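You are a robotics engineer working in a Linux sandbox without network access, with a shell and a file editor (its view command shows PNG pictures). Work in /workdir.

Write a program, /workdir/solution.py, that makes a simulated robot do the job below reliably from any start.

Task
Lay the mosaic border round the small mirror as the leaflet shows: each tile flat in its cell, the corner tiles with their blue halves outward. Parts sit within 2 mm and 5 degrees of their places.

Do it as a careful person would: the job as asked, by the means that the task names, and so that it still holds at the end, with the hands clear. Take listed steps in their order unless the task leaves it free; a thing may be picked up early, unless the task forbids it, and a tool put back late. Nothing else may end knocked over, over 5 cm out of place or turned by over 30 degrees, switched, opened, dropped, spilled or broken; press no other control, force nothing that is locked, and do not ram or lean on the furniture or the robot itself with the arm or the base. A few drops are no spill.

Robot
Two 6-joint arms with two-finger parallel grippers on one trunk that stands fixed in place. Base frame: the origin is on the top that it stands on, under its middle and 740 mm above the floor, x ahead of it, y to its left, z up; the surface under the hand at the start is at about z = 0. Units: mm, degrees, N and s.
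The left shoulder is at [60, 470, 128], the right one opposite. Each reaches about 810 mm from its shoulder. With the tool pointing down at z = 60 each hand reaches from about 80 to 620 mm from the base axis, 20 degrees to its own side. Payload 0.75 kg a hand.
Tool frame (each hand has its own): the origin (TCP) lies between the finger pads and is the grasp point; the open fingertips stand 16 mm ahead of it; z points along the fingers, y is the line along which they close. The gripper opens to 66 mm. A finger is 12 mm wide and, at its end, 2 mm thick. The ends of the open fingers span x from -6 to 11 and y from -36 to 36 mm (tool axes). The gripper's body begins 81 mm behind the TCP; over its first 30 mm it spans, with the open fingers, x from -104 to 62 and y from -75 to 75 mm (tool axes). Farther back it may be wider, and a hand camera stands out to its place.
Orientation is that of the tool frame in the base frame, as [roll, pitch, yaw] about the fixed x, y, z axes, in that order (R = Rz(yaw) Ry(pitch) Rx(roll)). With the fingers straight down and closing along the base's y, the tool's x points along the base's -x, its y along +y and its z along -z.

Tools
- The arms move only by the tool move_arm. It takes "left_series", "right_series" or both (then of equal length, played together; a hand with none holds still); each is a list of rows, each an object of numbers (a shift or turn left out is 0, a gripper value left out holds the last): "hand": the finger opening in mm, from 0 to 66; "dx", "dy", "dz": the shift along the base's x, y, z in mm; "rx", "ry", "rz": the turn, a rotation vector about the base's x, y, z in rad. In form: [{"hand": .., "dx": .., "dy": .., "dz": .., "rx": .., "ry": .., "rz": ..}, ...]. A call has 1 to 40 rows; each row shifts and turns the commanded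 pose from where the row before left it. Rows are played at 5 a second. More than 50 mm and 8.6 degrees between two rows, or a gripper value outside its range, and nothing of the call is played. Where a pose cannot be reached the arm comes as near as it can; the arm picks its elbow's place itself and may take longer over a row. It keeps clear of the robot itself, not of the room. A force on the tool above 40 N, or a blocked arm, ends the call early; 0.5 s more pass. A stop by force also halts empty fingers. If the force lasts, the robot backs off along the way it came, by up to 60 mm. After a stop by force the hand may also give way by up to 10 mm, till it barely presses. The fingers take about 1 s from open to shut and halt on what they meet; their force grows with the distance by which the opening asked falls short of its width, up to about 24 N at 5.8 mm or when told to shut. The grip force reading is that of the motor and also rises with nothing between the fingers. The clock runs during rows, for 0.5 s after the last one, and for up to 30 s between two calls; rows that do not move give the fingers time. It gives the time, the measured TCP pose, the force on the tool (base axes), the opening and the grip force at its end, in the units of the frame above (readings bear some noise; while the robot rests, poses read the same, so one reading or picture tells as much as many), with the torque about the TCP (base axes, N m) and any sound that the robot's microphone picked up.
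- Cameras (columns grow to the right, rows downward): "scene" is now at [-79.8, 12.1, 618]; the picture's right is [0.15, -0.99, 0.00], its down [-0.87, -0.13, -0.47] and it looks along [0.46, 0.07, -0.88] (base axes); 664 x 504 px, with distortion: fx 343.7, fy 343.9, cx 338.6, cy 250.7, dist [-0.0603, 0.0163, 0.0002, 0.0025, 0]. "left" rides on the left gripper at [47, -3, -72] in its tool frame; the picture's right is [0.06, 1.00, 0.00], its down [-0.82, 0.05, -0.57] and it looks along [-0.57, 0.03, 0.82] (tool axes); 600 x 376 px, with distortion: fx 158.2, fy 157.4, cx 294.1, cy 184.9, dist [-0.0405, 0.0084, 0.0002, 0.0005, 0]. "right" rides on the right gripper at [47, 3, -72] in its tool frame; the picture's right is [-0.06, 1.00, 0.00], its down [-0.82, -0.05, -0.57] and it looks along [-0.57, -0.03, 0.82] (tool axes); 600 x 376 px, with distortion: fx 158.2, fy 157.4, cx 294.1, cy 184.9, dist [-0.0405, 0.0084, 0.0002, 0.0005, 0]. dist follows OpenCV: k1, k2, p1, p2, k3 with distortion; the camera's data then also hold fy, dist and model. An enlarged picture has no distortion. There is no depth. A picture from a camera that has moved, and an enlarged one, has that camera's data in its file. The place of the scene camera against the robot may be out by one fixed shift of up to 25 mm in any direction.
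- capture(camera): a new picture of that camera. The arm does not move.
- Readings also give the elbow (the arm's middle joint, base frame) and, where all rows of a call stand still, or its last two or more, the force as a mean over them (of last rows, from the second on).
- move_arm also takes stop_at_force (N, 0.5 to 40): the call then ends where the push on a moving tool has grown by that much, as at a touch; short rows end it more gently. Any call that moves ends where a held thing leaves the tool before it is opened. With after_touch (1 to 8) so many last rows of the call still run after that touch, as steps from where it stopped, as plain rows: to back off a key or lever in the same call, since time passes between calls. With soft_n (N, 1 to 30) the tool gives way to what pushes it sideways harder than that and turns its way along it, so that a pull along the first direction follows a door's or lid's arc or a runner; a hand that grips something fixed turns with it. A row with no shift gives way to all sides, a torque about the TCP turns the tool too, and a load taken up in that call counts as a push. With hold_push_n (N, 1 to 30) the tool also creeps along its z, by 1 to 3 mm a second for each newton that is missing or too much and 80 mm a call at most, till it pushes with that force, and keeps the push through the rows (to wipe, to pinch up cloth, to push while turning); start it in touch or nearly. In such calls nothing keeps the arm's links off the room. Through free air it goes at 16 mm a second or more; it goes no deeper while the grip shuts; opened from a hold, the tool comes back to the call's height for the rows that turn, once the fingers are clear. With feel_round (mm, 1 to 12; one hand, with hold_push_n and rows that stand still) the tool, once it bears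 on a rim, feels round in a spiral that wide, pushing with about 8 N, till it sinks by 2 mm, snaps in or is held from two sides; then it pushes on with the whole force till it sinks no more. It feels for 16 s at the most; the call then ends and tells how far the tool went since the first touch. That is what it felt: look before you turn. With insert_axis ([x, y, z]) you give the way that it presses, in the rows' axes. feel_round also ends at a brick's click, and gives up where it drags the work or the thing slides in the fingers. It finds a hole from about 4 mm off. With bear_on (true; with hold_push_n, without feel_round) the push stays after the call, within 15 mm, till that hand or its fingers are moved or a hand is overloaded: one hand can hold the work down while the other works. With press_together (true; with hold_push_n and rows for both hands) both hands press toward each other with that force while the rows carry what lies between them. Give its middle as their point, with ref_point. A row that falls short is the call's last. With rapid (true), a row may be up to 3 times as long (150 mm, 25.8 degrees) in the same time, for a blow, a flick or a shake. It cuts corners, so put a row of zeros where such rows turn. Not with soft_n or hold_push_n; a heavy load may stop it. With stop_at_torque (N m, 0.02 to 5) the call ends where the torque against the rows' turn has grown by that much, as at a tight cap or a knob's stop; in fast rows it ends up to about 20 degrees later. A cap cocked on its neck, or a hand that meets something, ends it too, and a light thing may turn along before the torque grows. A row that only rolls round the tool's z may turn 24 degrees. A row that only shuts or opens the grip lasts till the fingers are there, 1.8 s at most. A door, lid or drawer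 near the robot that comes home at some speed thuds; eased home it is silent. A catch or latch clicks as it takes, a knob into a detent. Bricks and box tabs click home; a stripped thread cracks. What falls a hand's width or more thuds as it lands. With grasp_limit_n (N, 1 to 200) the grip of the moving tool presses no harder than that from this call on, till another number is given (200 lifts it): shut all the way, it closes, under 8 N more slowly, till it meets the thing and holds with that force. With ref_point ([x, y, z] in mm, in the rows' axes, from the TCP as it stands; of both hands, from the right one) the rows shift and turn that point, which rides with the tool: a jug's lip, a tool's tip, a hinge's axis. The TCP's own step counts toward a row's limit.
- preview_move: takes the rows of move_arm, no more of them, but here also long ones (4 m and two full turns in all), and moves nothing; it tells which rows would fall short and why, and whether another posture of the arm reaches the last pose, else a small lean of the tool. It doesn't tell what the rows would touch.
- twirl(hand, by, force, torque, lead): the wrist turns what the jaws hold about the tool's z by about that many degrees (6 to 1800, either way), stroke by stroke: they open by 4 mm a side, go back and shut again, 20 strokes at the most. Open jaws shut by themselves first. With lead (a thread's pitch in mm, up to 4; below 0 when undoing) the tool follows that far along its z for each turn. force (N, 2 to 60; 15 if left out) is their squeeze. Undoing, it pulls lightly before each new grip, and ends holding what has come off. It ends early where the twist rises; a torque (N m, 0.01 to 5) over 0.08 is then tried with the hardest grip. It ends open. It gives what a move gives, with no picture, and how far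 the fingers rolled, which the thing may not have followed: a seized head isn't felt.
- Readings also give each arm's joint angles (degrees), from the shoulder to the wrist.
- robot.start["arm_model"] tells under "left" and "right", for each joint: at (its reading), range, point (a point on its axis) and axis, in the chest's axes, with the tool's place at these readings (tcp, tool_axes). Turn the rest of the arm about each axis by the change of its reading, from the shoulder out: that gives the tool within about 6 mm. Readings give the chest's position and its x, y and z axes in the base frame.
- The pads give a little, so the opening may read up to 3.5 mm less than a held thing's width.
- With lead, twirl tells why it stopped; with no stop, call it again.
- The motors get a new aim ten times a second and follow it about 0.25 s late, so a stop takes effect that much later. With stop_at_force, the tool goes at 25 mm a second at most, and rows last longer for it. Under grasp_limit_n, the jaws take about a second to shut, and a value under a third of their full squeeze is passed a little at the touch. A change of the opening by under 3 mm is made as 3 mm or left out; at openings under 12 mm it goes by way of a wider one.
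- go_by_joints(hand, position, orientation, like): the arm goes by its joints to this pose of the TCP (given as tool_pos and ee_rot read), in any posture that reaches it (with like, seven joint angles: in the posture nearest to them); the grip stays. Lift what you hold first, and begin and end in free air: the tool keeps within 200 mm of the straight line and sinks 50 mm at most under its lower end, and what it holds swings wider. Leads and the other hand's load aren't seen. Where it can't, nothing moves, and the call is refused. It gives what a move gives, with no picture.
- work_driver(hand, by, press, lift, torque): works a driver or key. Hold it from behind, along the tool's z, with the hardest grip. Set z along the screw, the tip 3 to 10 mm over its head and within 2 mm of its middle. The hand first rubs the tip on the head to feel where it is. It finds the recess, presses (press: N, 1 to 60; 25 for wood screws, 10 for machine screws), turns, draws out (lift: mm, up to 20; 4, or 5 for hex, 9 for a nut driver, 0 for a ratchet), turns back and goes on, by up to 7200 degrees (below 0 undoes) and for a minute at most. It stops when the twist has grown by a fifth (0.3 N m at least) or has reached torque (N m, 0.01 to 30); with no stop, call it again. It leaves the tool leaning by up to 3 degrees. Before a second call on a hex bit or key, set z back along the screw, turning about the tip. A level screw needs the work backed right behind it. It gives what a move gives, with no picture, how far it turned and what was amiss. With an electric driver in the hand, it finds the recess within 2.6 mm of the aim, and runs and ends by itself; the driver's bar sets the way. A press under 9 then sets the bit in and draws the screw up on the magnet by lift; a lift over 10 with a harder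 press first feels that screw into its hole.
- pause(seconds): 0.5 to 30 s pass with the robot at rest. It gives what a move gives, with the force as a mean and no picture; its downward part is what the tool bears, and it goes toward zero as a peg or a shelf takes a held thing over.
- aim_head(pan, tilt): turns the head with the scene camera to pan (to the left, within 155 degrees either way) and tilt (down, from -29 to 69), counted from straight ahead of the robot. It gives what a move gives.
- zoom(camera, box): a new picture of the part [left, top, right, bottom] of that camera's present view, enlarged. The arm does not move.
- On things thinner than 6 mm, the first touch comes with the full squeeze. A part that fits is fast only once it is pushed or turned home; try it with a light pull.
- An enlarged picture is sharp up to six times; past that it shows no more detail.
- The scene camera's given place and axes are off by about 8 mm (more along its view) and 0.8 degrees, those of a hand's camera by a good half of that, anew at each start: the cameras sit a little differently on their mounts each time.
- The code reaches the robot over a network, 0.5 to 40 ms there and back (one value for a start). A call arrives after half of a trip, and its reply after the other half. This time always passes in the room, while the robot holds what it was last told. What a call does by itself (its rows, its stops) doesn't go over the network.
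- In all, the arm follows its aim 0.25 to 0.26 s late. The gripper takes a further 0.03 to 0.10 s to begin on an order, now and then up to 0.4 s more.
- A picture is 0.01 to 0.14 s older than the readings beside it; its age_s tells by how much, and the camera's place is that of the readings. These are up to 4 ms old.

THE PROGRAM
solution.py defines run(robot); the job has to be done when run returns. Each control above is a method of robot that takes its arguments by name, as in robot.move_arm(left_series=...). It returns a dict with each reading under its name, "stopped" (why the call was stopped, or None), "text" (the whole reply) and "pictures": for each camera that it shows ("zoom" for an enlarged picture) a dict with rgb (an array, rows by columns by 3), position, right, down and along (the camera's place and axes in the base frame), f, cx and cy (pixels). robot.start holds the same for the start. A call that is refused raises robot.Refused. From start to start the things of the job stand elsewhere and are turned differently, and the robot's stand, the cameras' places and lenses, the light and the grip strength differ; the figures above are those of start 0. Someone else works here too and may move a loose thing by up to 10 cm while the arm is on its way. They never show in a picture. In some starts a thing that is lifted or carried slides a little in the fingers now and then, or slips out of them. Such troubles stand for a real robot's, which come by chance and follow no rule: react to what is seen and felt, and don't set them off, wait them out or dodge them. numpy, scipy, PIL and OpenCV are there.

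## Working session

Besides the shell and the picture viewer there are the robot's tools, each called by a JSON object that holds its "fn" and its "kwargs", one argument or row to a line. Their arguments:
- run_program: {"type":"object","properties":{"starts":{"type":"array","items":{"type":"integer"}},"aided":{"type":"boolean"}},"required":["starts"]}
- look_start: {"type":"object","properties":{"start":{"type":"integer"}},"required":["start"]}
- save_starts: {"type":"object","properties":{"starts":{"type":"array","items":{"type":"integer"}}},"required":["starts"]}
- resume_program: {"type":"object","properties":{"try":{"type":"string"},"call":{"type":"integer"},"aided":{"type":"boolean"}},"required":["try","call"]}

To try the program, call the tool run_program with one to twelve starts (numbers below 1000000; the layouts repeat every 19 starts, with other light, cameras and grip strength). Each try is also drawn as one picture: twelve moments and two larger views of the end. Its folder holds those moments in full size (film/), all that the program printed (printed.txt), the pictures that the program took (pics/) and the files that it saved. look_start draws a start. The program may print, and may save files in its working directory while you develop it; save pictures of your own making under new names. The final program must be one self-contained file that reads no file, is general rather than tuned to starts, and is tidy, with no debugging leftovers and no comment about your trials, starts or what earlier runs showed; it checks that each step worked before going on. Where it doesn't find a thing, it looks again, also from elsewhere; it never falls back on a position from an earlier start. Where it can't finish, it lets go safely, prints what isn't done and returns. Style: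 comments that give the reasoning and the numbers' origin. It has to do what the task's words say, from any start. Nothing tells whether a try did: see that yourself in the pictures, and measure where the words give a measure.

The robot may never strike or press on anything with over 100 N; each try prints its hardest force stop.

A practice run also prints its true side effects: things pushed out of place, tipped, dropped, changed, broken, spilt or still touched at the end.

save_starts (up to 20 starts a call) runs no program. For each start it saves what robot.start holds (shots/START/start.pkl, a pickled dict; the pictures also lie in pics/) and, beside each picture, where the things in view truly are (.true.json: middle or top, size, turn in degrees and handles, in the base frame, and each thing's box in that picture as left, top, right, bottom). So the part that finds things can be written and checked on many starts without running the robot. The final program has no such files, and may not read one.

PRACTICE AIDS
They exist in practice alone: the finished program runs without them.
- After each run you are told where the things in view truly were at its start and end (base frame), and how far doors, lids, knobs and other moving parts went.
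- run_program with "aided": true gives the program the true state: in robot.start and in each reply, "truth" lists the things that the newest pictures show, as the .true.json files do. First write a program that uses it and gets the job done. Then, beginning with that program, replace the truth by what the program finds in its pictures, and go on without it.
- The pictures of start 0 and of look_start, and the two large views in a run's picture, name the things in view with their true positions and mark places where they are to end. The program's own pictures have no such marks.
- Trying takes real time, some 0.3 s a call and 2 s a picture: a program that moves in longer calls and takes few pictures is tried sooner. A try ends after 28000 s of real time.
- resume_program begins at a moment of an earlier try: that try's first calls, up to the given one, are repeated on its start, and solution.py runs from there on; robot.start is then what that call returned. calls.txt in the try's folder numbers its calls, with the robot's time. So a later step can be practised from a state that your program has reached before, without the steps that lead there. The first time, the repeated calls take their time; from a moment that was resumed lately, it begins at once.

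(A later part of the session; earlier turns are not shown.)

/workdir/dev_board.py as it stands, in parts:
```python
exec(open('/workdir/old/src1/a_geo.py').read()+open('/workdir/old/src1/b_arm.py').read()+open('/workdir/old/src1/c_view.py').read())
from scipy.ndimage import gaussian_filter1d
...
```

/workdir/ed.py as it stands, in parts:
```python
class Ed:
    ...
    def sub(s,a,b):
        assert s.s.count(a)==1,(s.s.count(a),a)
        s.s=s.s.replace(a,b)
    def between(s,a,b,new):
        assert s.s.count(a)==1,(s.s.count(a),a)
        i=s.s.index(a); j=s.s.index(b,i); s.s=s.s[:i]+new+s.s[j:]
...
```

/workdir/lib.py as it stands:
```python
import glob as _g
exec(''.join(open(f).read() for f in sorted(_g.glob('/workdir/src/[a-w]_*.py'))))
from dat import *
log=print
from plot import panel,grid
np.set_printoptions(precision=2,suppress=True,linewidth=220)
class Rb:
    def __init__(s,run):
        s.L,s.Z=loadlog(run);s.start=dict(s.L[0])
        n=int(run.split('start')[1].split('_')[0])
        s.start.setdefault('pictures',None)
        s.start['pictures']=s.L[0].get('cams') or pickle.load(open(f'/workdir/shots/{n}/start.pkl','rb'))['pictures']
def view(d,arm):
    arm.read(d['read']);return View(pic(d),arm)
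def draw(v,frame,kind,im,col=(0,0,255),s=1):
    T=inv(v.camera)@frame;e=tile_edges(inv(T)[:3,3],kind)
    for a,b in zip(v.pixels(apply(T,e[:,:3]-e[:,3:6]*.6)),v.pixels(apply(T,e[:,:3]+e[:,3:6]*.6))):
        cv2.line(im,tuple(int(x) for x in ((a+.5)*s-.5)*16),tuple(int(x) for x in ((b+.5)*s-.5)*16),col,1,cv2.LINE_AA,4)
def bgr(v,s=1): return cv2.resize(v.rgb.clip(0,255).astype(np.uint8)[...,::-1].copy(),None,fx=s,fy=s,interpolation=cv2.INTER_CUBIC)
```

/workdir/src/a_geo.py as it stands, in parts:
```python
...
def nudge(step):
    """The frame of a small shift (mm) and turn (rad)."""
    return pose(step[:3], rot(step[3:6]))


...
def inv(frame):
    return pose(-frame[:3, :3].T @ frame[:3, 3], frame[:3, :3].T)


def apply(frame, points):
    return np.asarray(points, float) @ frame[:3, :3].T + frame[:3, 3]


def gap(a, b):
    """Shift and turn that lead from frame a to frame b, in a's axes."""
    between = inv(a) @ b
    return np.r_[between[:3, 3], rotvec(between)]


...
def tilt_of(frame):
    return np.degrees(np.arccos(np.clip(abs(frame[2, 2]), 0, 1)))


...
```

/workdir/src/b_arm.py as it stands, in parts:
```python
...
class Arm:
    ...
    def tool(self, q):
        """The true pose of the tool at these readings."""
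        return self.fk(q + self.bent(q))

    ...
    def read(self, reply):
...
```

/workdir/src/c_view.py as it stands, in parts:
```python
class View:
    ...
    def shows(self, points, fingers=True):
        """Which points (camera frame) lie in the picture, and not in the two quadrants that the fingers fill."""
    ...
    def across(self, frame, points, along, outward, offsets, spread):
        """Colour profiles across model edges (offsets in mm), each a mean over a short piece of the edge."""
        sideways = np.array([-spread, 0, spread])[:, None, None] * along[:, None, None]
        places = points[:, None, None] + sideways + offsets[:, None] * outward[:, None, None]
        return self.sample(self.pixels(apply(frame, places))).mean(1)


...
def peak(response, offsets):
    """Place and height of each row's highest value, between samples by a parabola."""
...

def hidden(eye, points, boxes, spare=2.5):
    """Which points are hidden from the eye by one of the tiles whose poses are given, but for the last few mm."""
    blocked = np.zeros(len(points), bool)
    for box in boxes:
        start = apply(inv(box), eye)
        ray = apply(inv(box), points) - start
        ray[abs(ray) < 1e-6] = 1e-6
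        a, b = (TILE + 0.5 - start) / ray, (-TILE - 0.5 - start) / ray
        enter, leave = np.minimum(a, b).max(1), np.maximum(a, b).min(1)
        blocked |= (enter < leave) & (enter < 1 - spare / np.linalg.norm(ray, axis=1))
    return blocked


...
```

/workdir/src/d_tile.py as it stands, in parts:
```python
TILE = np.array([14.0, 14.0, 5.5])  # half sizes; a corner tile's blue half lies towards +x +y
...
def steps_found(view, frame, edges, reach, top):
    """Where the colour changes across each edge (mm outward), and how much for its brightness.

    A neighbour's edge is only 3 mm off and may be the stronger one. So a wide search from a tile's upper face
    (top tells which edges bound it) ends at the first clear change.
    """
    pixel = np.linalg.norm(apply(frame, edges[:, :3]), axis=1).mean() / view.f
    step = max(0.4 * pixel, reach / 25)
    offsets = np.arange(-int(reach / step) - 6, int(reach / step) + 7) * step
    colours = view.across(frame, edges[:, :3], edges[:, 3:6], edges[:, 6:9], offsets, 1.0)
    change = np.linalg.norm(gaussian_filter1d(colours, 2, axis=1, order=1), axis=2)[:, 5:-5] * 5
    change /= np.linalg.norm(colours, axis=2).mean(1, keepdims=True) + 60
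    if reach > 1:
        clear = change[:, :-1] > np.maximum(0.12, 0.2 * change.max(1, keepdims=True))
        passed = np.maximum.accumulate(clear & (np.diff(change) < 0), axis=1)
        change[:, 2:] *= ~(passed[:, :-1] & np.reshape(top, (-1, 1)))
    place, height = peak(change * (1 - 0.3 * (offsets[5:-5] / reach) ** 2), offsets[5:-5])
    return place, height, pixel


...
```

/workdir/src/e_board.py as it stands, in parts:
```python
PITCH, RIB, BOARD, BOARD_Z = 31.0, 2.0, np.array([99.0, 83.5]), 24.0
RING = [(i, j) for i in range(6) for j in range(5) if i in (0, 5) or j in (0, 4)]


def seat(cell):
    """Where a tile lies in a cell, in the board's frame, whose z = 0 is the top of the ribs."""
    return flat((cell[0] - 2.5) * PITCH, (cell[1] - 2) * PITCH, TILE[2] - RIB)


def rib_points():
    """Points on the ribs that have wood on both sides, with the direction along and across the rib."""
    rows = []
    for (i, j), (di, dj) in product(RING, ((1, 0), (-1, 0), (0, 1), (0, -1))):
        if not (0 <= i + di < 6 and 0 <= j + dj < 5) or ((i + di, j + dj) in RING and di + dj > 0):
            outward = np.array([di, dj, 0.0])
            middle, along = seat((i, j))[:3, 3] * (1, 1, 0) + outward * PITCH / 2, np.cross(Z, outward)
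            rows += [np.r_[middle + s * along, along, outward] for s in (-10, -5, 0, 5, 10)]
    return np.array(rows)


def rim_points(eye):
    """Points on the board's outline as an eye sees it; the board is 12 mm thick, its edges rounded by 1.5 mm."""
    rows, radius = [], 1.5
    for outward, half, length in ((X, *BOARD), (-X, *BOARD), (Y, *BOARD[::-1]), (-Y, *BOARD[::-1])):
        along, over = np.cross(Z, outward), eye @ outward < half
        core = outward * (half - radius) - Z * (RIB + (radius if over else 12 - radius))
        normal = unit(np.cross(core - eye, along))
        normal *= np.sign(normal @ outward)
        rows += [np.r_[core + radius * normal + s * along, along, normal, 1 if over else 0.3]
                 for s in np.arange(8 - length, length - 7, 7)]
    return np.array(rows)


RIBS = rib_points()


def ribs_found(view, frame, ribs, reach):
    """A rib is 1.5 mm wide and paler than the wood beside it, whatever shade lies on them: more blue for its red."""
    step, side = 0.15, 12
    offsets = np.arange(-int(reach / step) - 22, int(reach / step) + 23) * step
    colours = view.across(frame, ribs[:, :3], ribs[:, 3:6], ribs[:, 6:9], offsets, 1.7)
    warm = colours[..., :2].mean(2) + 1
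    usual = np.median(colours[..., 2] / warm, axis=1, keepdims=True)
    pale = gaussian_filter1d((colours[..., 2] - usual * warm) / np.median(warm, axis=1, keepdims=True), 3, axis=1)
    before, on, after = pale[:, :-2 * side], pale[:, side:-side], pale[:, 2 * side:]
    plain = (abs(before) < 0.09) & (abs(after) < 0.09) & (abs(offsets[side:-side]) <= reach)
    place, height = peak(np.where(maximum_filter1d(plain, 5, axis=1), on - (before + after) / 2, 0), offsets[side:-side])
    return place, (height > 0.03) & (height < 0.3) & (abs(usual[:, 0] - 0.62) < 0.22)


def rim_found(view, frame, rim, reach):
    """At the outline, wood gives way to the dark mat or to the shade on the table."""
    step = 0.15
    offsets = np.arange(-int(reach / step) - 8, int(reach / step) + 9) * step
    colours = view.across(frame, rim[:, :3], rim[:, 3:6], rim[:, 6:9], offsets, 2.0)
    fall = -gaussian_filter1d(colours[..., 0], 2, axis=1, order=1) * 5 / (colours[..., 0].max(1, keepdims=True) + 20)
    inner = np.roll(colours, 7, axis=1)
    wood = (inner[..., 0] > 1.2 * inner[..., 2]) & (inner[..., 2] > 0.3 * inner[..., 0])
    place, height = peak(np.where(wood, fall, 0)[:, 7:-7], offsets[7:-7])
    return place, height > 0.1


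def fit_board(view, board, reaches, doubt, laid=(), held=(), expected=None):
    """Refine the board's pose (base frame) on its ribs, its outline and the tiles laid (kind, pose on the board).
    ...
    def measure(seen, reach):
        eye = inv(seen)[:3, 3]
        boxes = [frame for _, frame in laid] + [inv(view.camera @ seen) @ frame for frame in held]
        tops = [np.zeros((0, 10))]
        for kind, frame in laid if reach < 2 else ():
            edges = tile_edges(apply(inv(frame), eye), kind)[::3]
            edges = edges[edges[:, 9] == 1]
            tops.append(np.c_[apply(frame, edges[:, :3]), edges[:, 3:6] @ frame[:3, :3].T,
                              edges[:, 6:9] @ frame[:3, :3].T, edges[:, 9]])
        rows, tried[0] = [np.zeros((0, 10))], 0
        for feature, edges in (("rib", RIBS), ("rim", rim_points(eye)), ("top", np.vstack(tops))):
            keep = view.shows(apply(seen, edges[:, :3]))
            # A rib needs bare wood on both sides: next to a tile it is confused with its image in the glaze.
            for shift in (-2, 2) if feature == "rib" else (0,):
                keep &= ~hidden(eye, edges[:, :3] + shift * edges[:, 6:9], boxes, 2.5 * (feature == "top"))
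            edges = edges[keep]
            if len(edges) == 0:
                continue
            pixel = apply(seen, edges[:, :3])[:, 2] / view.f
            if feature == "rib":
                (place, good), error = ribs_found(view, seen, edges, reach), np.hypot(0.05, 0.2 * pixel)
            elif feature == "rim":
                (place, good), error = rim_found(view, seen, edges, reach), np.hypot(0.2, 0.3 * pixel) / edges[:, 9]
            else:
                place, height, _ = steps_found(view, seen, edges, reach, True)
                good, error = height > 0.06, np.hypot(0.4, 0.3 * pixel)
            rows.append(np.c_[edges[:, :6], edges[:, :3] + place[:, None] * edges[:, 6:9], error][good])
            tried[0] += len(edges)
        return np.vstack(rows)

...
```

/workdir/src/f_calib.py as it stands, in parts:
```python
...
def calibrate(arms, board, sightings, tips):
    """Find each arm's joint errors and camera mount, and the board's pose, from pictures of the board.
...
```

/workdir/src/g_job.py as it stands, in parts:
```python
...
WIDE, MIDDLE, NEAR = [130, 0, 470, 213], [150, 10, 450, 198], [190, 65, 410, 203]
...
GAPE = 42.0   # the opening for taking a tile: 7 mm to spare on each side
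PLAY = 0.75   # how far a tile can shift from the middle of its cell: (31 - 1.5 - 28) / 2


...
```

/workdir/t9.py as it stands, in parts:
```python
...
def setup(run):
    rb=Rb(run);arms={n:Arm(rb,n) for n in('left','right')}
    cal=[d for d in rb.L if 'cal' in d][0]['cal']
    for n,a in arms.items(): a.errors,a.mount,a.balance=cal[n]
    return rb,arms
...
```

View /tmp/a.png

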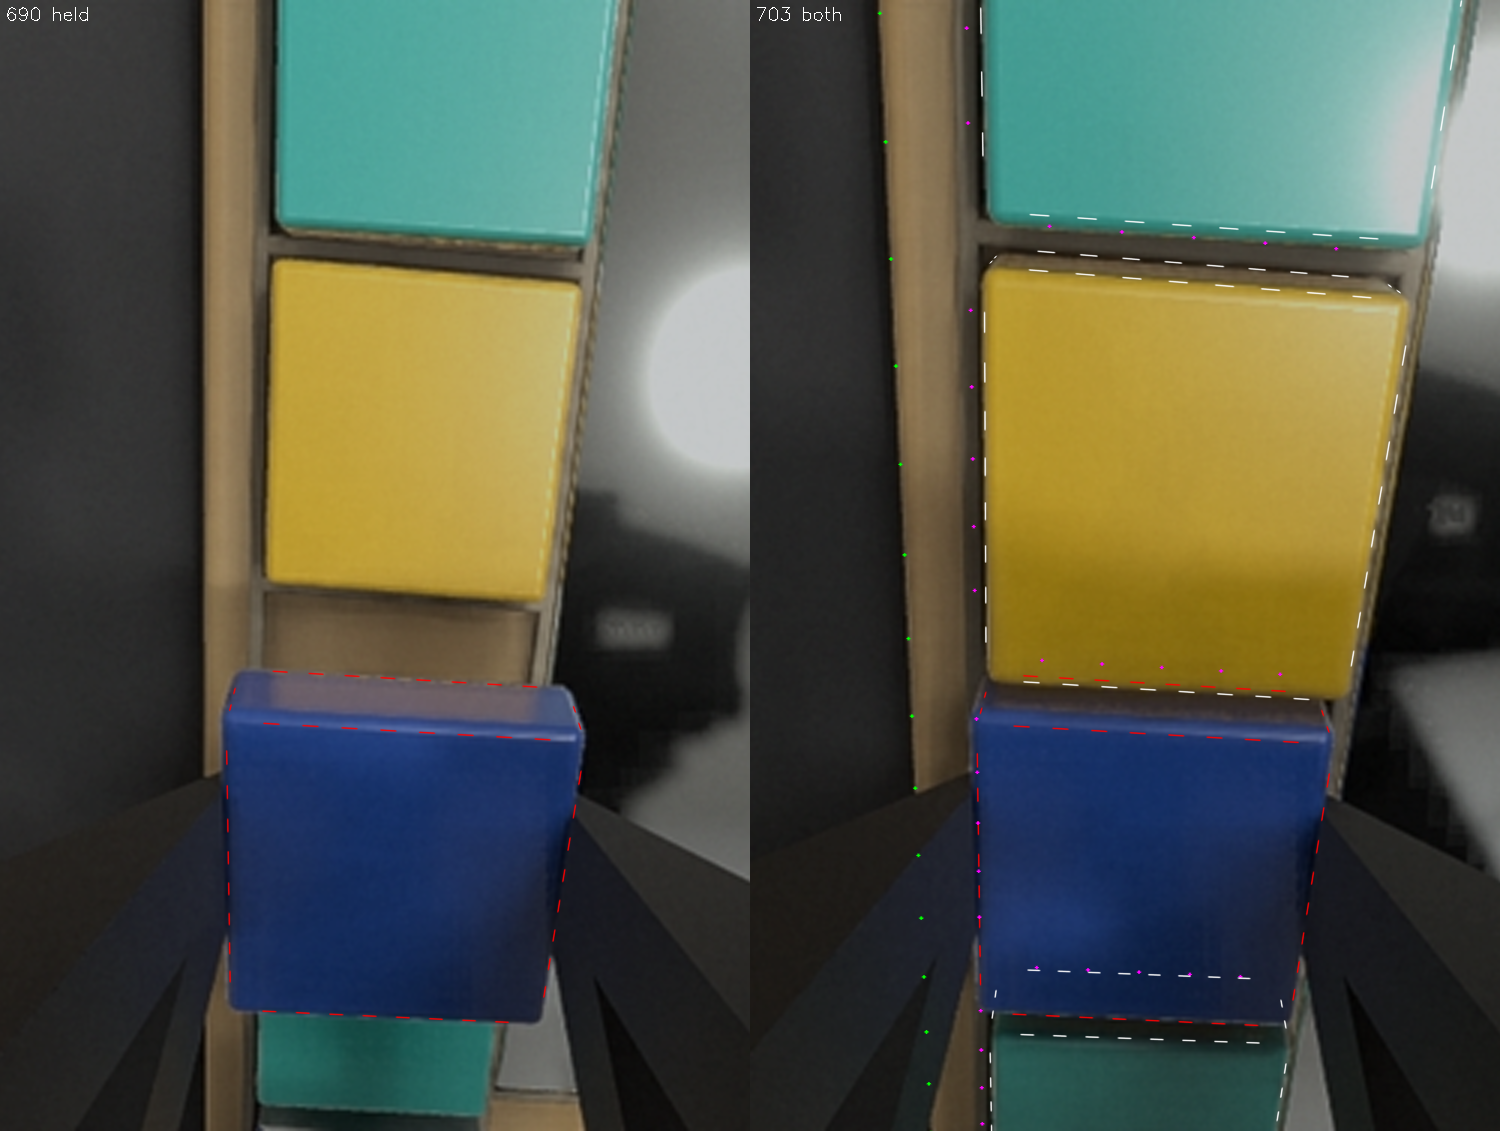

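```bash
cd /workdir && cat > t24.py <<'E'
# floor edges against the rib-based board fit, in 'both' views with few tiles laid
from t9 import *
def floor_points(eye,cells):
    rows=[]
    for cell,outward in product(cells,(X,Y,-X,-Y)):
        middle,along=seat(cell)[:3,3]*(1,1,0)+outward*(TILE[0]+PLAY),np.cross(Z,outward)
        side=(middle-eye)@outward
        rows+=[np.r_[middle-Z*RIB*(side>0)+s*along,along,outward,side/eye[2]] for s in (-10,-5,0,5,10)]
    return np.array(rows)
def falls(view,frame,e,reach,mode):
    step=.15
    offsets=np.arange(-int(reach/step)-8,int(reach/step)+9)*step
    c=view.across(frame,e[:,:3],e[:,3:6],e[:,6:9],offsets,2.0)
    s=c[...,0]-mode*c[...,2]
    fall=-gaussian_filter1d(s,2,axis=1,order=1)*5/(s.max(1,keepdims=True)+10)
    inner=np.roll(c,7,axis=1)
    wood=(inner[...,0]>1.2*inner[...,2])&(inner[...,2]>.3*inner[...,0])
    return peak(np.where(wood,fall,0)[:,7:-7],offsets[7:-7])
for run in sys.argv[1:]:
    rb,arms=setup(run);R=[]
    for d in rb.Z:
        if d['kind']!='both' or d['box']!=MIDDLE or len(d['laid'])>7 or 'board0' not in d: continue
        a=arms[d['hand']];v=view(d,a);T=inv(v.camera)@d['board'];eye=inv(T)[:3,3]
        e=floor_points(eye,[c for c in RING if c not in d['laid']])
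        boxes=list(d['laid'].values())+[inv(d['board'])@a.tool(v.q)@d['held']]
        e=e[v.shows(apply(T,e[:,:3]))&~hidden(eye,e[:,:3],boxes,0)&~hidden(eye,e[:,:3]-2*e[:,6:9],boxes,0)]
        R.append(np.c_[e[:,9],np.c_[falls(v,T,e,1.5,0)],np.c_[falls(v,T,e,1.5,1)]])
    R=np.vstack(R);print(run,len(R))
    for lo,hi in((-2,-.4),(-.4,-.1),(-.1,.1),(.1,.25),(.25,.5),(.5,2)):
        r=R[(R[:,0]>lo)&(R[:,0]<=hi)]
        if len(r)>5:print('  slant',lo,hi,len(r),' R: place',np.percentile(r[:,1],[10,50,90]),'h',np.percentile(r[:,2],[10,50]),' R-B:',np.percentile(r[:,3],[10,50,90]),'h',np.percentile(r[:,4],[10,50]))
E
python3 t24.py 016_start1 016_start5 016_start7 016_start10 016_start12 016_start18
```

```text
016_start1 573
  slant -2 -0.4 82  R: place [0.97 1.38 1.53] h [0.08 0.28]  R-B: [-0.17  0.1   1.29] h [0.17 0.21]
  slant -0.4 -0.1 107  R: place [1.01 1.32 1.41] h [0.13 0.23]  R-B: [-0.31 -0.13  1.36] h [0.17 0.22]
  slant -0.1 0.1 92  R: place [-0.84 -0.44  1.46] h [0.09 0.18]  R-B: [-0.62 -0.47  0.  ] h [0.15 0.21]
  slant 0.1 0.25 162  R: place [-1.56 -0.45  1.65] h [0.   0.13]  R-B: [-0.87 -0.23 -0.02] h [0.11 0.17]
  slant 0.25 0.5 71  R: place [-0.35 -0.04  1.65] h [0.   0.22]  R-B: [-0.77 -0.1   0.07] h [0.18 0.21]
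  slant 0.5 2 59  R: place [-1.46 -0.12  0.13] h [0.1  0.16]  R-B: [-0.82 -0.04  0.08] h [0.13 0.18]
016_start5 638
  slant -2 -0.4 73  R: place [1.12 1.33 1.53] h [0.2  0.32]  R-B: [-0.13 -0.01  0.26] h [0.18 0.22]
  slant -0.4 -0.1 136  R: place [1.2  1.3  1.39] h [0.14 0.28]  R-B: [-0.22 -0.13  1.5 ] h [0.18 0.22]
  slant -0.1 0.1 125  R: place [-0.73  1.24  1.48] h [0.09 0.17]  R-B: [-0.62 -0.14  1.65] h [0.   0.18]
  slant 0.1 0.25 189  R: place [-0.73 -0.2   1.65] h [0.   0.15]  R-B: [-0.59 -0.1   1.65] h [0.   0.19]
  slant 0.25 0.5 86  R: place [-0.28 -0.07  0.02] h [0.14 0.23]  R-B: [-0.43 -0.08  0.05] h [0.16 0.19]
  slant 0.5 2 29  R: place [-0.32 -0.15  0.02] h [0.2  0.26]  R-B: [-0.89 -0.33  0.01] h [0.19 0.2 ]
016_start7 628
  slant -2 -0.4 86  R: place [0.98 1.25 1.52] h [0.   0.24]  R-B: [-0.13  0.12  0.84] h [0.17 0.21]
  slant -0.4 -0.1 161  R: place [1.09 1.29 1.39] h [0.11 0.21]  R-B: [-0.25  0.    1.62] h [0.  0.2]
  slant -0.1 0.1 33  R: place [-0.82  1.27  1.46] h [0.02 0.12]  R-B: [-0.33  0.01  1.65] h [0.   0.18]
  slant 0.1 0.25 227  R: place [-0.96 -0.34  1.65] h [0.   0.13]  R-B: [-0.8  -0.08  0.09] h [0.1  0.17]
  slant 0.25 0.5 87  R: place [-0.62 -0.22 -0.03] h [0.1 0.2]  R-B: [-0.8  -0.36  0.06] h [0.13 0.16]
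  slant 0.5 2 34  R: place [-0.45 -0.13  0.03] h [0.16 0.23]  R-B: [-0.94 -0.38  0.01] h [0.15 0.17]
016_start10 1003
  slant -2 -0.4 101  R: place [1.12 1.39 1.52] h [0.22 0.34]  R-B: [-0.13 -0.04  1.52] h [0.17 0.23]
  slant -0.4 -0.1 177  R: place [1.21 1.32 1.45] h [0.15 0.3 ]  R-B: [-0.17 -0.06  1.65] h [0.   0.22]
  slant -0.1 0.1 198  R: place [-0.54  1.26  1.51] h [0.09 0.2 ]  R-B: [-0.39 -0.01  1.65] h [0.   0.19]
  slant 0.1 0.25 292  R: place [-0.58 -0.22  1.65] h [0.   0.17]  R-B: [-0.66 -0.13  0.24] h [0.1  0.17]
  slant 0.25 0.5 171  R: place [-0.25 -0.13 -0.01] h [0.12 0.26]  R-B: [-0.54 -0.27 -0.04] h [0.13 0.17]
  slant 0.5 2 64  R: place [-0.25 -0.01  0.04] h [0.23 0.28]  R-B: [-0.65 -0.08  0.04] h [0.18 0.2 ]
016_start12 655
  slant -2 -0.4 68  R: place [0.97 1.31 1.53] h [0.15 0.32]  R-B: [-0.09  0.04  0.57] h [0.18 0.22]
  slant -0.4 -0.1 144  R: place [1.2  1.32 1.41] h [0.14 0.27]  R-B: [-0.26 -0.01  1.65] h [0.   0.19]
  slant -0.1 0.1 143  R: place [-0.76  1.31  1.53] h [0.05 0.2 ]  R-B: [-0.68 -0.15  1.65] h [0.   0.17]
  slant 0.1 0.25 148  R: place [-0.7  -0.29  1.65] h [0.   0.14]  R-B: [-0.66 -0.21  0.04] h [0.11 0.18]
  slant 0.25 0.5 113  R: place [-0.37 -0.15 -0.05] h [0.17 0.25]  R-B: [-0.7  -0.21  0.01] h [0.15 0.19]
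  slant 0.5 2 39  R: place [-0.3  -0.16  0.01] h [0.2  0.28]  R-B: [-0.92 -0.27 -0.  ] h [0.18 0.2 ]
016_start18 1327
  slant -2 -0.4 160  R: place [1.06 1.46 1.6 ] h [0.   0.23]  R-B: [-0.09  0.1   1.21] h [0.17 0.2 ]
  slant -0.4 -0.1 197  R: place [1.19 1.31 1.45] h [0.13 0.24]  R-B: [-0.17  0.04  1.59] h [0.  0.2]
  slant -0.1 0.1 307  R: place [-0.78 -0.5   1.54] h [0.05 0.11]  R-B: [-0.4  -0.25  1.65] h [0.   0.16]
  slant 0.1 0.25 394  R: place [-0.6  -0.2   1.65] h [0.   0.11]  R-B: [-0.48 -0.1   0.15] h [0.1  0.18]
  slant 0.25 0.5 132  R: place [-0.52 -0.29 -0.07] h [0.14 0.22]  R-B: [-0.73 -0.32  0.3 ] h [0.13 0.17]
  slant 0.5 2 137  R: place [-0.36 -0.23 -0.  ] h [0.22 0.26]  R-B: [-0.61 -0.41 -0.04] h [0.16 0.18]
```

```bash
cd /workdir && cat > t25.py <<'E'
from t9 import *
exec(open('t24.py').read().split('def falls')[0].split('\n',2)[2])
def falls(view,frame,e,reach,mode):
    step=.15
    offsets=np.arange(-int(reach/step)-10,int(reach/step)+11)*step
    c=view.across(frame,e[:,:3],e[:,3:6],e[:,6:9],offsets,2.0)
    floor=c[:,:5].mean(1,keepdims=True)
    if mode==0: s=(c[...,0]-c[...,2])/(floor[...,0]-floor[...,2]+5)
    elif mode==1: s=-(c[...,2]/(floor[...,2]+1)-c[...,0]/(floor[...,0]+1))*2
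    else: s=(c[...,0]-c[...,2])/(c[...,0]+c[...,2]+20);s=s/np.maximum(s[:,:5].mean(1,keepdims=True),.1)
    fall=-gaussian_filter1d(s,2,axis=1,order=1)[:,8:-8]*5
    passed=np.maximum.accumulate((fall[:,:-1]>.12)&(np.diff(fall)<0),axis=1)
    fall[:,2:]*=~passed[:,:-1]
    return peak(fall,offsets[8:-8])
A=[]
for run in sys.argv[1:]:
    rb,arms=setup(run);R=[]
    for d in rb.Z:
        if d['kind']!='both' or d['box']!=MIDDLE or len(d['laid'])>9 or 'board0' not in d: continue
        a=arms[d['hand']];v=view(d,a);T=inv(v.camera)@d['board'];eye=inv(T)[:3,3]
        e=floor_points(eye,[c for c in RING if c not in d['laid']])
        boxes=list(d['laid'].values())+[inv(d['board'])@a.tool(v.q)@d['held']]
        e=e[v.shows(apply(T,e[:,:3]))&~hidden(eye,e[:,:3],boxes,0)&~hidden(eye,e[:,:3]-3*e[:,6:9],boxes,0)]
        R.append(np.c_[e[:,9],np.hstack([np.c_[falls(v,T,e,1.5,m)] for m in range(3)])])
    R=np.vstack(R);print(run,len(R))
    for lo,hi in((-2,-.1),(-.1,.1),(.1,.3),(.3,2)):
        r=R[(R[:,0]>lo)&(R[:,0]<=hi)]
        if len(r)>5:print('  slant %5.1f %4.1f %4d'%(lo,hi,len(r)),*[' | %s h %s'%(np.percentile(r[:,1+2*m],[10,50,90]),np.percentile(r[:,2+2*m],[10,50])) for m in range(3)])
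E
python3 t25.py 016_start1 016_start5 016_start7 016_start10 016_start12 016_start18
```

```text
016_start1 651
  slant  -2.0 -0.1  211  | [-0.3  -0.08  0.2 ] h [0.17 0.22]  | [-0.11  0.09  0.26] h [0.19 0.36]  | [-0.17  0.03  0.21] h [0.24 0.3 ]
  slant  -0.1  0.1  113  | [-0.68 -0.51 -0.04] h [0.15 0.22]  | [0.03 0.14 0.27] h [0.25 0.38]  | [-0.08  0.03  0.15] h [0.25 0.33]
  slant   0.1  0.3  213  | [-1.07 -0.25 -0.06] h [0.13 0.2 ]  | [0.28 0.38 0.51] h [0.25 0.39]  | [-0.    0.26  0.42] h [0.19 0.31]
  slant   0.3  2.0  114  | [-0.94 -0.06  0.08] h [0.15 0.22]  | [0.51 0.85 1.73] h [0.   0.34]  | [-0.16  0.65  1.18] h [0.14 0.29]
016_start5 737
  slant  -2.0 -0.1  233  | [-0.21 -0.09  0.24] h [0.19 0.23]  | [0.01 0.11 0.27] h [0.21 0.35]  | [-0.07  0.05  0.22] h [0.26 0.33]
  slant  -0.1  0.1  153  | [-0.79 -0.18  0.  ] h [0.14 0.2 ]  | [0.01 0.2  0.29] h [0.24 0.39]  | [-0.07  0.12  0.25] h [0.27 0.35]
  slant   0.1  0.3  232  | [-0.65 -0.16  0.03] h [0.16 0.2 ]  | [0.28 0.41 0.49] h [0.32 0.41]  | [0.15 0.32 0.43] h [0.26 0.36]
  slant   0.3  2.0  119  | [-0.6  -0.08  0.05] h [0.18 0.2 ]  | [0.65 0.89 1.43] h [0.36 0.45]  | [-0.44  0.69  1.05] h [0.13 0.38]
016_start7 743
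  slant  -2.0 -0.1  290  | [-0.24 -0.01  0.23] h [0.16 0.23]  | [-0.03  0.09  0.21] h [0.16 0.31]  | [-0.11  0.04  0.2 ] h [0.24 0.31]
  slant  -0.1  0.1   38  | [-0.71 -0.15  0.06] h [0.14 0.21]  | [0.1  0.25 0.31] h [0.26 0.29]  | [0.02 0.19 0.26] h [0.29 0.34]
  slant   0.1  0.3  288  | [-0.79 -0.13  0.06] h [0.13 0.19]  | [0.24 0.37 0.43] h [0.3  0.38]  | [0.11 0.28 0.38] h [0.28 0.35]
  slant   0.3  2.0  127  | [-0.84 -0.36  0.05] h [0.15 0.18]  | [0.75 0.86 1.42] h [0.13 0.35]  | [-0.45  0.72  1.17] h [0.17 0.35]
016_start10 1084
  slant  -2.0 -0.1  292  | [-0.15 -0.06  0.16] h [0.16 0.24]  | [-0.07  0.08  0.24] h [0.23 0.4 ]  | [-0.12  0.03  0.19] h [0.27 0.35]
  slant  -0.1  0.1  232  | [-0.48 -0.04  0.14] h [0.16 0.21]  | [0.04 0.2  0.38] h [0.26 0.41]  | [-0.03  0.14  0.33] h [0.28 0.36]
  slant   0.1  0.3  321  | [-0.7  -0.18  0.11] h [0.13 0.19]  | [0.25 0.41 0.52] h [0.31 0.46]  | [0.02 0.36 0.47] h [0.28 0.44]
  slant   0.3  2.0  239  | [-0.59 -0.25 -0.  ] h [0.15 0.2 ]  | [-0.65  0.72  1.38] h [0.13 0.47]  | [-0.68  0.57  0.88] h [0.13 0.3 ]
016_start12 761
  slant  -2.0 -0.1  248  | [-0.23 -0.03  0.17] h [0.16 0.22]  | [-0.02  0.12  0.32] h [0.19 0.37]  | [-0.09  0.06  0.26] h [0.24 0.31]
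  slant  -0.1  0.1  174  | [-0.9  -0.32 -0.01] h [0.14 0.19]  | [-0.    0.11  0.24] h [0.26 0.43]  | [-0.08  0.03  0.19] h [0.27 0.34]
  slant   0.1  0.3  224  | [-0.78 -0.23  0.  ] h [0.14 0.21]  | [0.25 0.43 0.63] h [0.3  0.46]  | [-0.39  0.33  0.52] h [0.22 0.36]
  slant   0.3  2.0  115  | [-0.86 -0.24  0.01] h [0.17 0.21]  | [0.58 0.77 1.62] h [0.12 0.45]  | [-0.61  0.64  1.23] h [0.13 0.44]
016_start18 1421
  slant  -2.0 -0.1  387  | [-0.19  0.04  0.15] h [0.19 0.22]  | [-0.01  0.15  0.28] h [0.15 0.29]  | [-0.07  0.12  0.24] h [0.22 0.27]
  slant  -0.1  0.1  316  | [-0.46 -0.27  0.03] h [0.16 0.18]  | [0.08 0.19 0.33] h [0.19 0.29]  | [-0.01  0.11  0.26] h [0.24 0.31]
  slant   0.1  0.3  445  | [-0.51 -0.12  0.06] h [0.16 0.2 ]  | [0.3  0.42 0.58] h [0.26 0.36]  | [0.19 0.33 0.48] h [0.28 0.34]
  slant   0.3  2.0  273  | [-0.74 -0.41  0.  ] h [0.14 0.19]  | [0.65 1.   1.37] h [0.22 0.35]  | [0.53 0.77 1.16] h [0.29 0.46]
```

```bash
cd /workdir && cp src/e_board.py old/e_board_016.py && cp src/g_job.py old/g_job_016.py && cat > t26.py <<'E'
# calibration quality on recorded calib views, from perturbed guesses
from t9 import *
import time
rng=np.random.default_rng(0)
for run in sys.argv[1:]:
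    rb,arms=setup(run)
    c=[d for d in rb.L if 'cal' in d][0]
    board=[d for d in rb.Z if d['kind']=='find'][0]['board']
    S=[];out=[];t=time.time();ok=0;n=0
    for d in rb.Z:
        if d['kind']!='calib':continue
        a=arms[d['hand']];v=view(d,a)
        f0=fit_board(v,board,(10,7,4,1.8,1),(12,12,10,4,4,5))
        for k in range(4):
            g=board@nudge(rng.normal(size=6)*[4,4,4,.03,.03,.04])
            f=fit_board(v,g,(10,7,4,1.8,1),(12,12,10,4,4,5));n+=1;ok+=np.linalg.norm(gap(f[0],f0[0])[:3])<1
        S.append((a,v.q,inv(v.camera)@f0[0],f0[1]));out.append('%d/%d'%f0[2:])
    b,m=calibrate(list(arms.values()),board,S,c['tips'])
    res=np.array([gap(b,a.tool(q)@a.mount@seen) for a,q,seen,_ in S])
    print(run,'conv %d/%d'%(ok,n),'%.1fs'%(time.time()-t),'board',b[:3,3],'tilt %.2f'%tilt_of(b),'rms',np.sqrt((res**2).mean(0))*[1,1,1,57,57,57],'\n    ',' '.join(out))
E
python3 t26.py 016_start1 016_start5 016_start7 016_start10 016_start12 016_start18 015_start0 015_start3
python3 - <<'E'
from ed import Ed
with Ed('e_board.py') as e:
    e.between('def rib_points():','def rim_points(eye):','''# Points on the ribs' upper edges round each cell, each with the direction along the rib and out of the cell.
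RIBS = np.array([np.r_[seat(cell)[:3, 3] * (1, 1, 0) + (TILE[0] + PLAY) * way + s * np.cross(Z, way), np.cross(Z, way), way]
                 for cell, way, s in product(RING, (X, Y, -X, -Y), (-9, -3, 3, 9))])


''')
    e.between('RIBS = rib_points()','def rim_found(','''def ribs_found(view, frame, ribs, reach):
    """From a cell's floor outward, the rib's top is the first thing that is paler: more blue for its red, in any shade."""
    step = max(0.15, 0.3 * apply(frame, ribs[:, :3])[:, 2].mean() / view.f)
    offsets = np.arange(-int(reach / step) - 10, int(reach / step) + 11) * step
    colours = view.across(frame, ribs[:, :3], ribs[:, 3:6], ribs[:, 6:9], offsets, 2.0)
    floor = colours[:, :5].mean(1)
    shares = colours / (floor[:, None] + 1)
    rise = gaussian_filter1d(shares[..., 2] - shares[..., 0], 2, axis=1, order=1)[:, 8:-8] * 5
    place, height = peak(first_peak(rise, 0.06), offsets[8:-8])
    return place, (height > 0.06) & is_wood(floor)


''')
    e.sub('''    inner = np.roll(colours, 7, axis=1)
    wood = (inner[..., 0] > 1.2 * inner[..., 2]) & (inner[..., 2] > 0.3 * inner[..., 0])
    place, height = peak(np.where(wood, fall, 0)[:, 7:-7], offsets[7:-7])''','''    place, height = peak(np.where(is_wood(np.roll(colours, 7, axis=1)), fall, 0)[:, 7:-7], offsets[7:-7])''')
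    e.sub('def seat(cell):','''def is_wood(rgb):
    """The board's wood has about half as much blue as red; a yellow tile has less, the ribs have more."""
    return (rgb[..., 0] > 1.2 * rgb[..., 2]) & (rgb[..., 2] > 0.3 * rgb[..., 0])


def seat(cell):''')
    e.sub('''            # A rib needs bare wood on both sides: next to a tile it is confused with its image in the glaze.
            for shift in (-2, 2) if feature == "rib" else (0,):''','''            for shift in (-3, 0.3) if feature == "rib" else (0,):''')
    e.sub('RING = [','PLAY = 0.75   # how far a tile can shift from the middle of its cell: (31 - 1.5 - 28) / 2\nRING = [')
with Ed('g_job.py') as e:
    e.sub('PLAY = 0.75   # how far a tile can shift from the middle of its cell: (31 - 1.5 - 28) / 2\n','')
with Ed('c_view.py') as e:
    e.sub('def hidden(','''def first_peak(response, least):
    """Each row's response up to its first peak that is higher than least, and zero from there on."""
    passed = np.maximum.accumulate((response[:, :-1] > least) & (np.diff(response) < 0), axis=1)
    return response * ~np.pad(passed[:, :-1], ((0, 0), (2, 0)))


def hidden(''')
with Ed('d_tile.py') as e:
    e.between('        clear = change[:, :-1] >','    place, height = peak(change','''        first = first_peak(change, np.maximum(0.12, 0.2 * change.max(1, keepdims=True)))
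        change = np.where(np.reshape(top, (-1, 1)), first, change)
''')
E
cat ed.py; python3 t26.py 016_start1 016_start5 016_start7 016_start10 016_start12 016_start18 015_start0 015_start3
```

```text
016_start1 conv 48/48 3.1s board [282.74  56.33  26.43] tilt 0.24 rms [0.28 0.33 0.1  0.06 0.06 0.04] 
     234/237 194/194 144/144 182/182 138/138 148/148 254/261 193/193 132/132 174/176 138/138 160/160
016_start5 conv 48/48 3.0s board [332.29   7.01  25.02] tilt 0.15 rms [0.32 0.17 0.13 0.08 0.08 0.09] 
     278/288 194/194 178/178 195/195 163/163 157/157 262/272 193/194 131/131 181/182 142/142 160/160
016_start7 conv 48/48 3.0s board [334.43   4.81  22.96] tilt 0.24 rms [0.23 0.23 0.18 0.08 0.08 0.05] 
     288/290 192/192 160/160 182/184 150/150 146/146 281/289 184/187 141/141 192/192 149/149 180/180
016_start10 conv 48/48 3.0s board [222.88 -12.34  23.29] tilt 0.31 rms [0.27 0.26 0.19 0.07 0.07 0.03] 
     228/264 181/221 148/176 164/202 163/169 158/163 184/208 188/197 143/152 149/179 139/143 119/124
016_start12 conv 48/48 3.0s board [273.17  62.86  25.39] tilt 0.05 rms [0.19 0.23 0.18 0.08 0.06 0.04] 
     210/222 204/206 156/156 179/183 145/145 140/140 250/271 200/200 145/145 180/197 152/152 148/148
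016_start18 conv 48/48 2.9s board [195.67  24.71  22.42] tilt 4.28 rms [0.26 0.22 0.21 0.19 0.1  0.03] 
     233/262 197/219 61/67 163/199 140/156 141/150 192/222 190/210 142/156 138/185 133/143 134/134
015_start0 conv 48/48 2.9s board [286.03  13.85  23.13] tilt 0.26 rms [0.21 0.25 0.18 0.1  0.09 0.06] 
     230/248 183/205 141/165 162/187 145/157 148/148 201/219 184/191 155/155 164/189 145/147 120/120
015_start3 conv 48/48 3.0s board [340.19  58.56  28.45] tilt 0.71 rms [0.29 0.42 0.23 0.07 0.1  0.04] 
     254/259 200/200 160/161 178/179 135/135 143/143 227/242 177/181 139/139 184/185 147/147 145/145
class Ed:
    def __init__(s,p): s.p='/workdir/src/'+p; s.s=open(s.p).read()
    def sub(s,a,b):
        assert s.s.count(a)==1,(s.s.count(a),a)
        s.s=s.s.replace(a,b)
    def between(s,a,b,new):
        assert s.s.count(a)==1,(s.s.count(a),a)
        i=s.s.index(a); j=s.s.index(b,i); s.s=s.s[:i]+new+s.s[j:]
    def __enter__(s): return s
    def __exit__(s,t,v,tb):
        if t is None: open(s.p,'w').write(s.s)
016_start1 conv 48/48 3.0s board [282.7   56.18  26.65] tilt 0.24 rms [0.28 0.35 0.11 0.09 0.08 0.03] 
     321/329 259/261 200/204 238/243 196/196 199/199 311/343 255/264 189/191 223/236 173/176 219/225
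016_start5 conv 48/48 2.8s board [332.06   6.95  25.12] tilt 0.17 rms [0.32 0.18 0.13 0.08 0.09 0.08] 
     365/378 260/262 234/236 247/262 226/227 213/213 356/359 264/268 201/203 237/244 184/184 227/227
016_start7 conv 48/48 2.9s board [334.29   4.74  23.03] tilt 0.25 rms [0.23 0.2  0.17 0.08 0.08 0.05] 
     350/378 244/262 211/218 224/244 209/210 198/198 353/377 255/261 209/209 251/259 190/193 249/255
016_start10 conv 48/48 2.9s board [223.11 -11.74  22.92] tilt 0.26 rms [0.26 0.27 0.19 0.07 0.09 0.05] 
     323/354 262/292 199/238 232/270 239/245 209/220 277/294 251/266 206/219 213/236 180/185 204/208
016_start12 conv 48/48 3.1s board [272.55  62.28  25.61] tilt 0.06 rms [0.22 0.22 0.15 0.11 0.09 0.04] 
     298/312 273/277 210/213 231/243 207/207 192/192 328/357 269/271 201/206 260/265 197/198 211/214
016_start18 conv 48/48 2.6s board [195.    24.47  22.97] tilt 4.33 rms [0.27 0.25 0.19 0.14 0.12 0.03] 
     317/353 264/289 69/83 233/264 216/230 202/209 237/313 223/281 198/227 179/245 165/186 196/211
015_start0 conv 48/48 2.9s board [286.    14.08  22.81] tilt 0.26 rms [0.18 0.25 0.13 0.08 0.11 0.06] 
     320/341 248/276 203/224 209/249 209/221 202/205 278/304 258/262 215/227 225/250 189/190 202/205
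015_start3 conv 48/48 2.9s board [339.9   58.27  28.8 ] tilt 0.72 rms [0.26 0.44 0.23 0.09 0.09 0.04] 
     347/353 262/269 214/217 230/238 196/196 194/194 285/317 249/254 194/198 238/248 189/190 205/207
```

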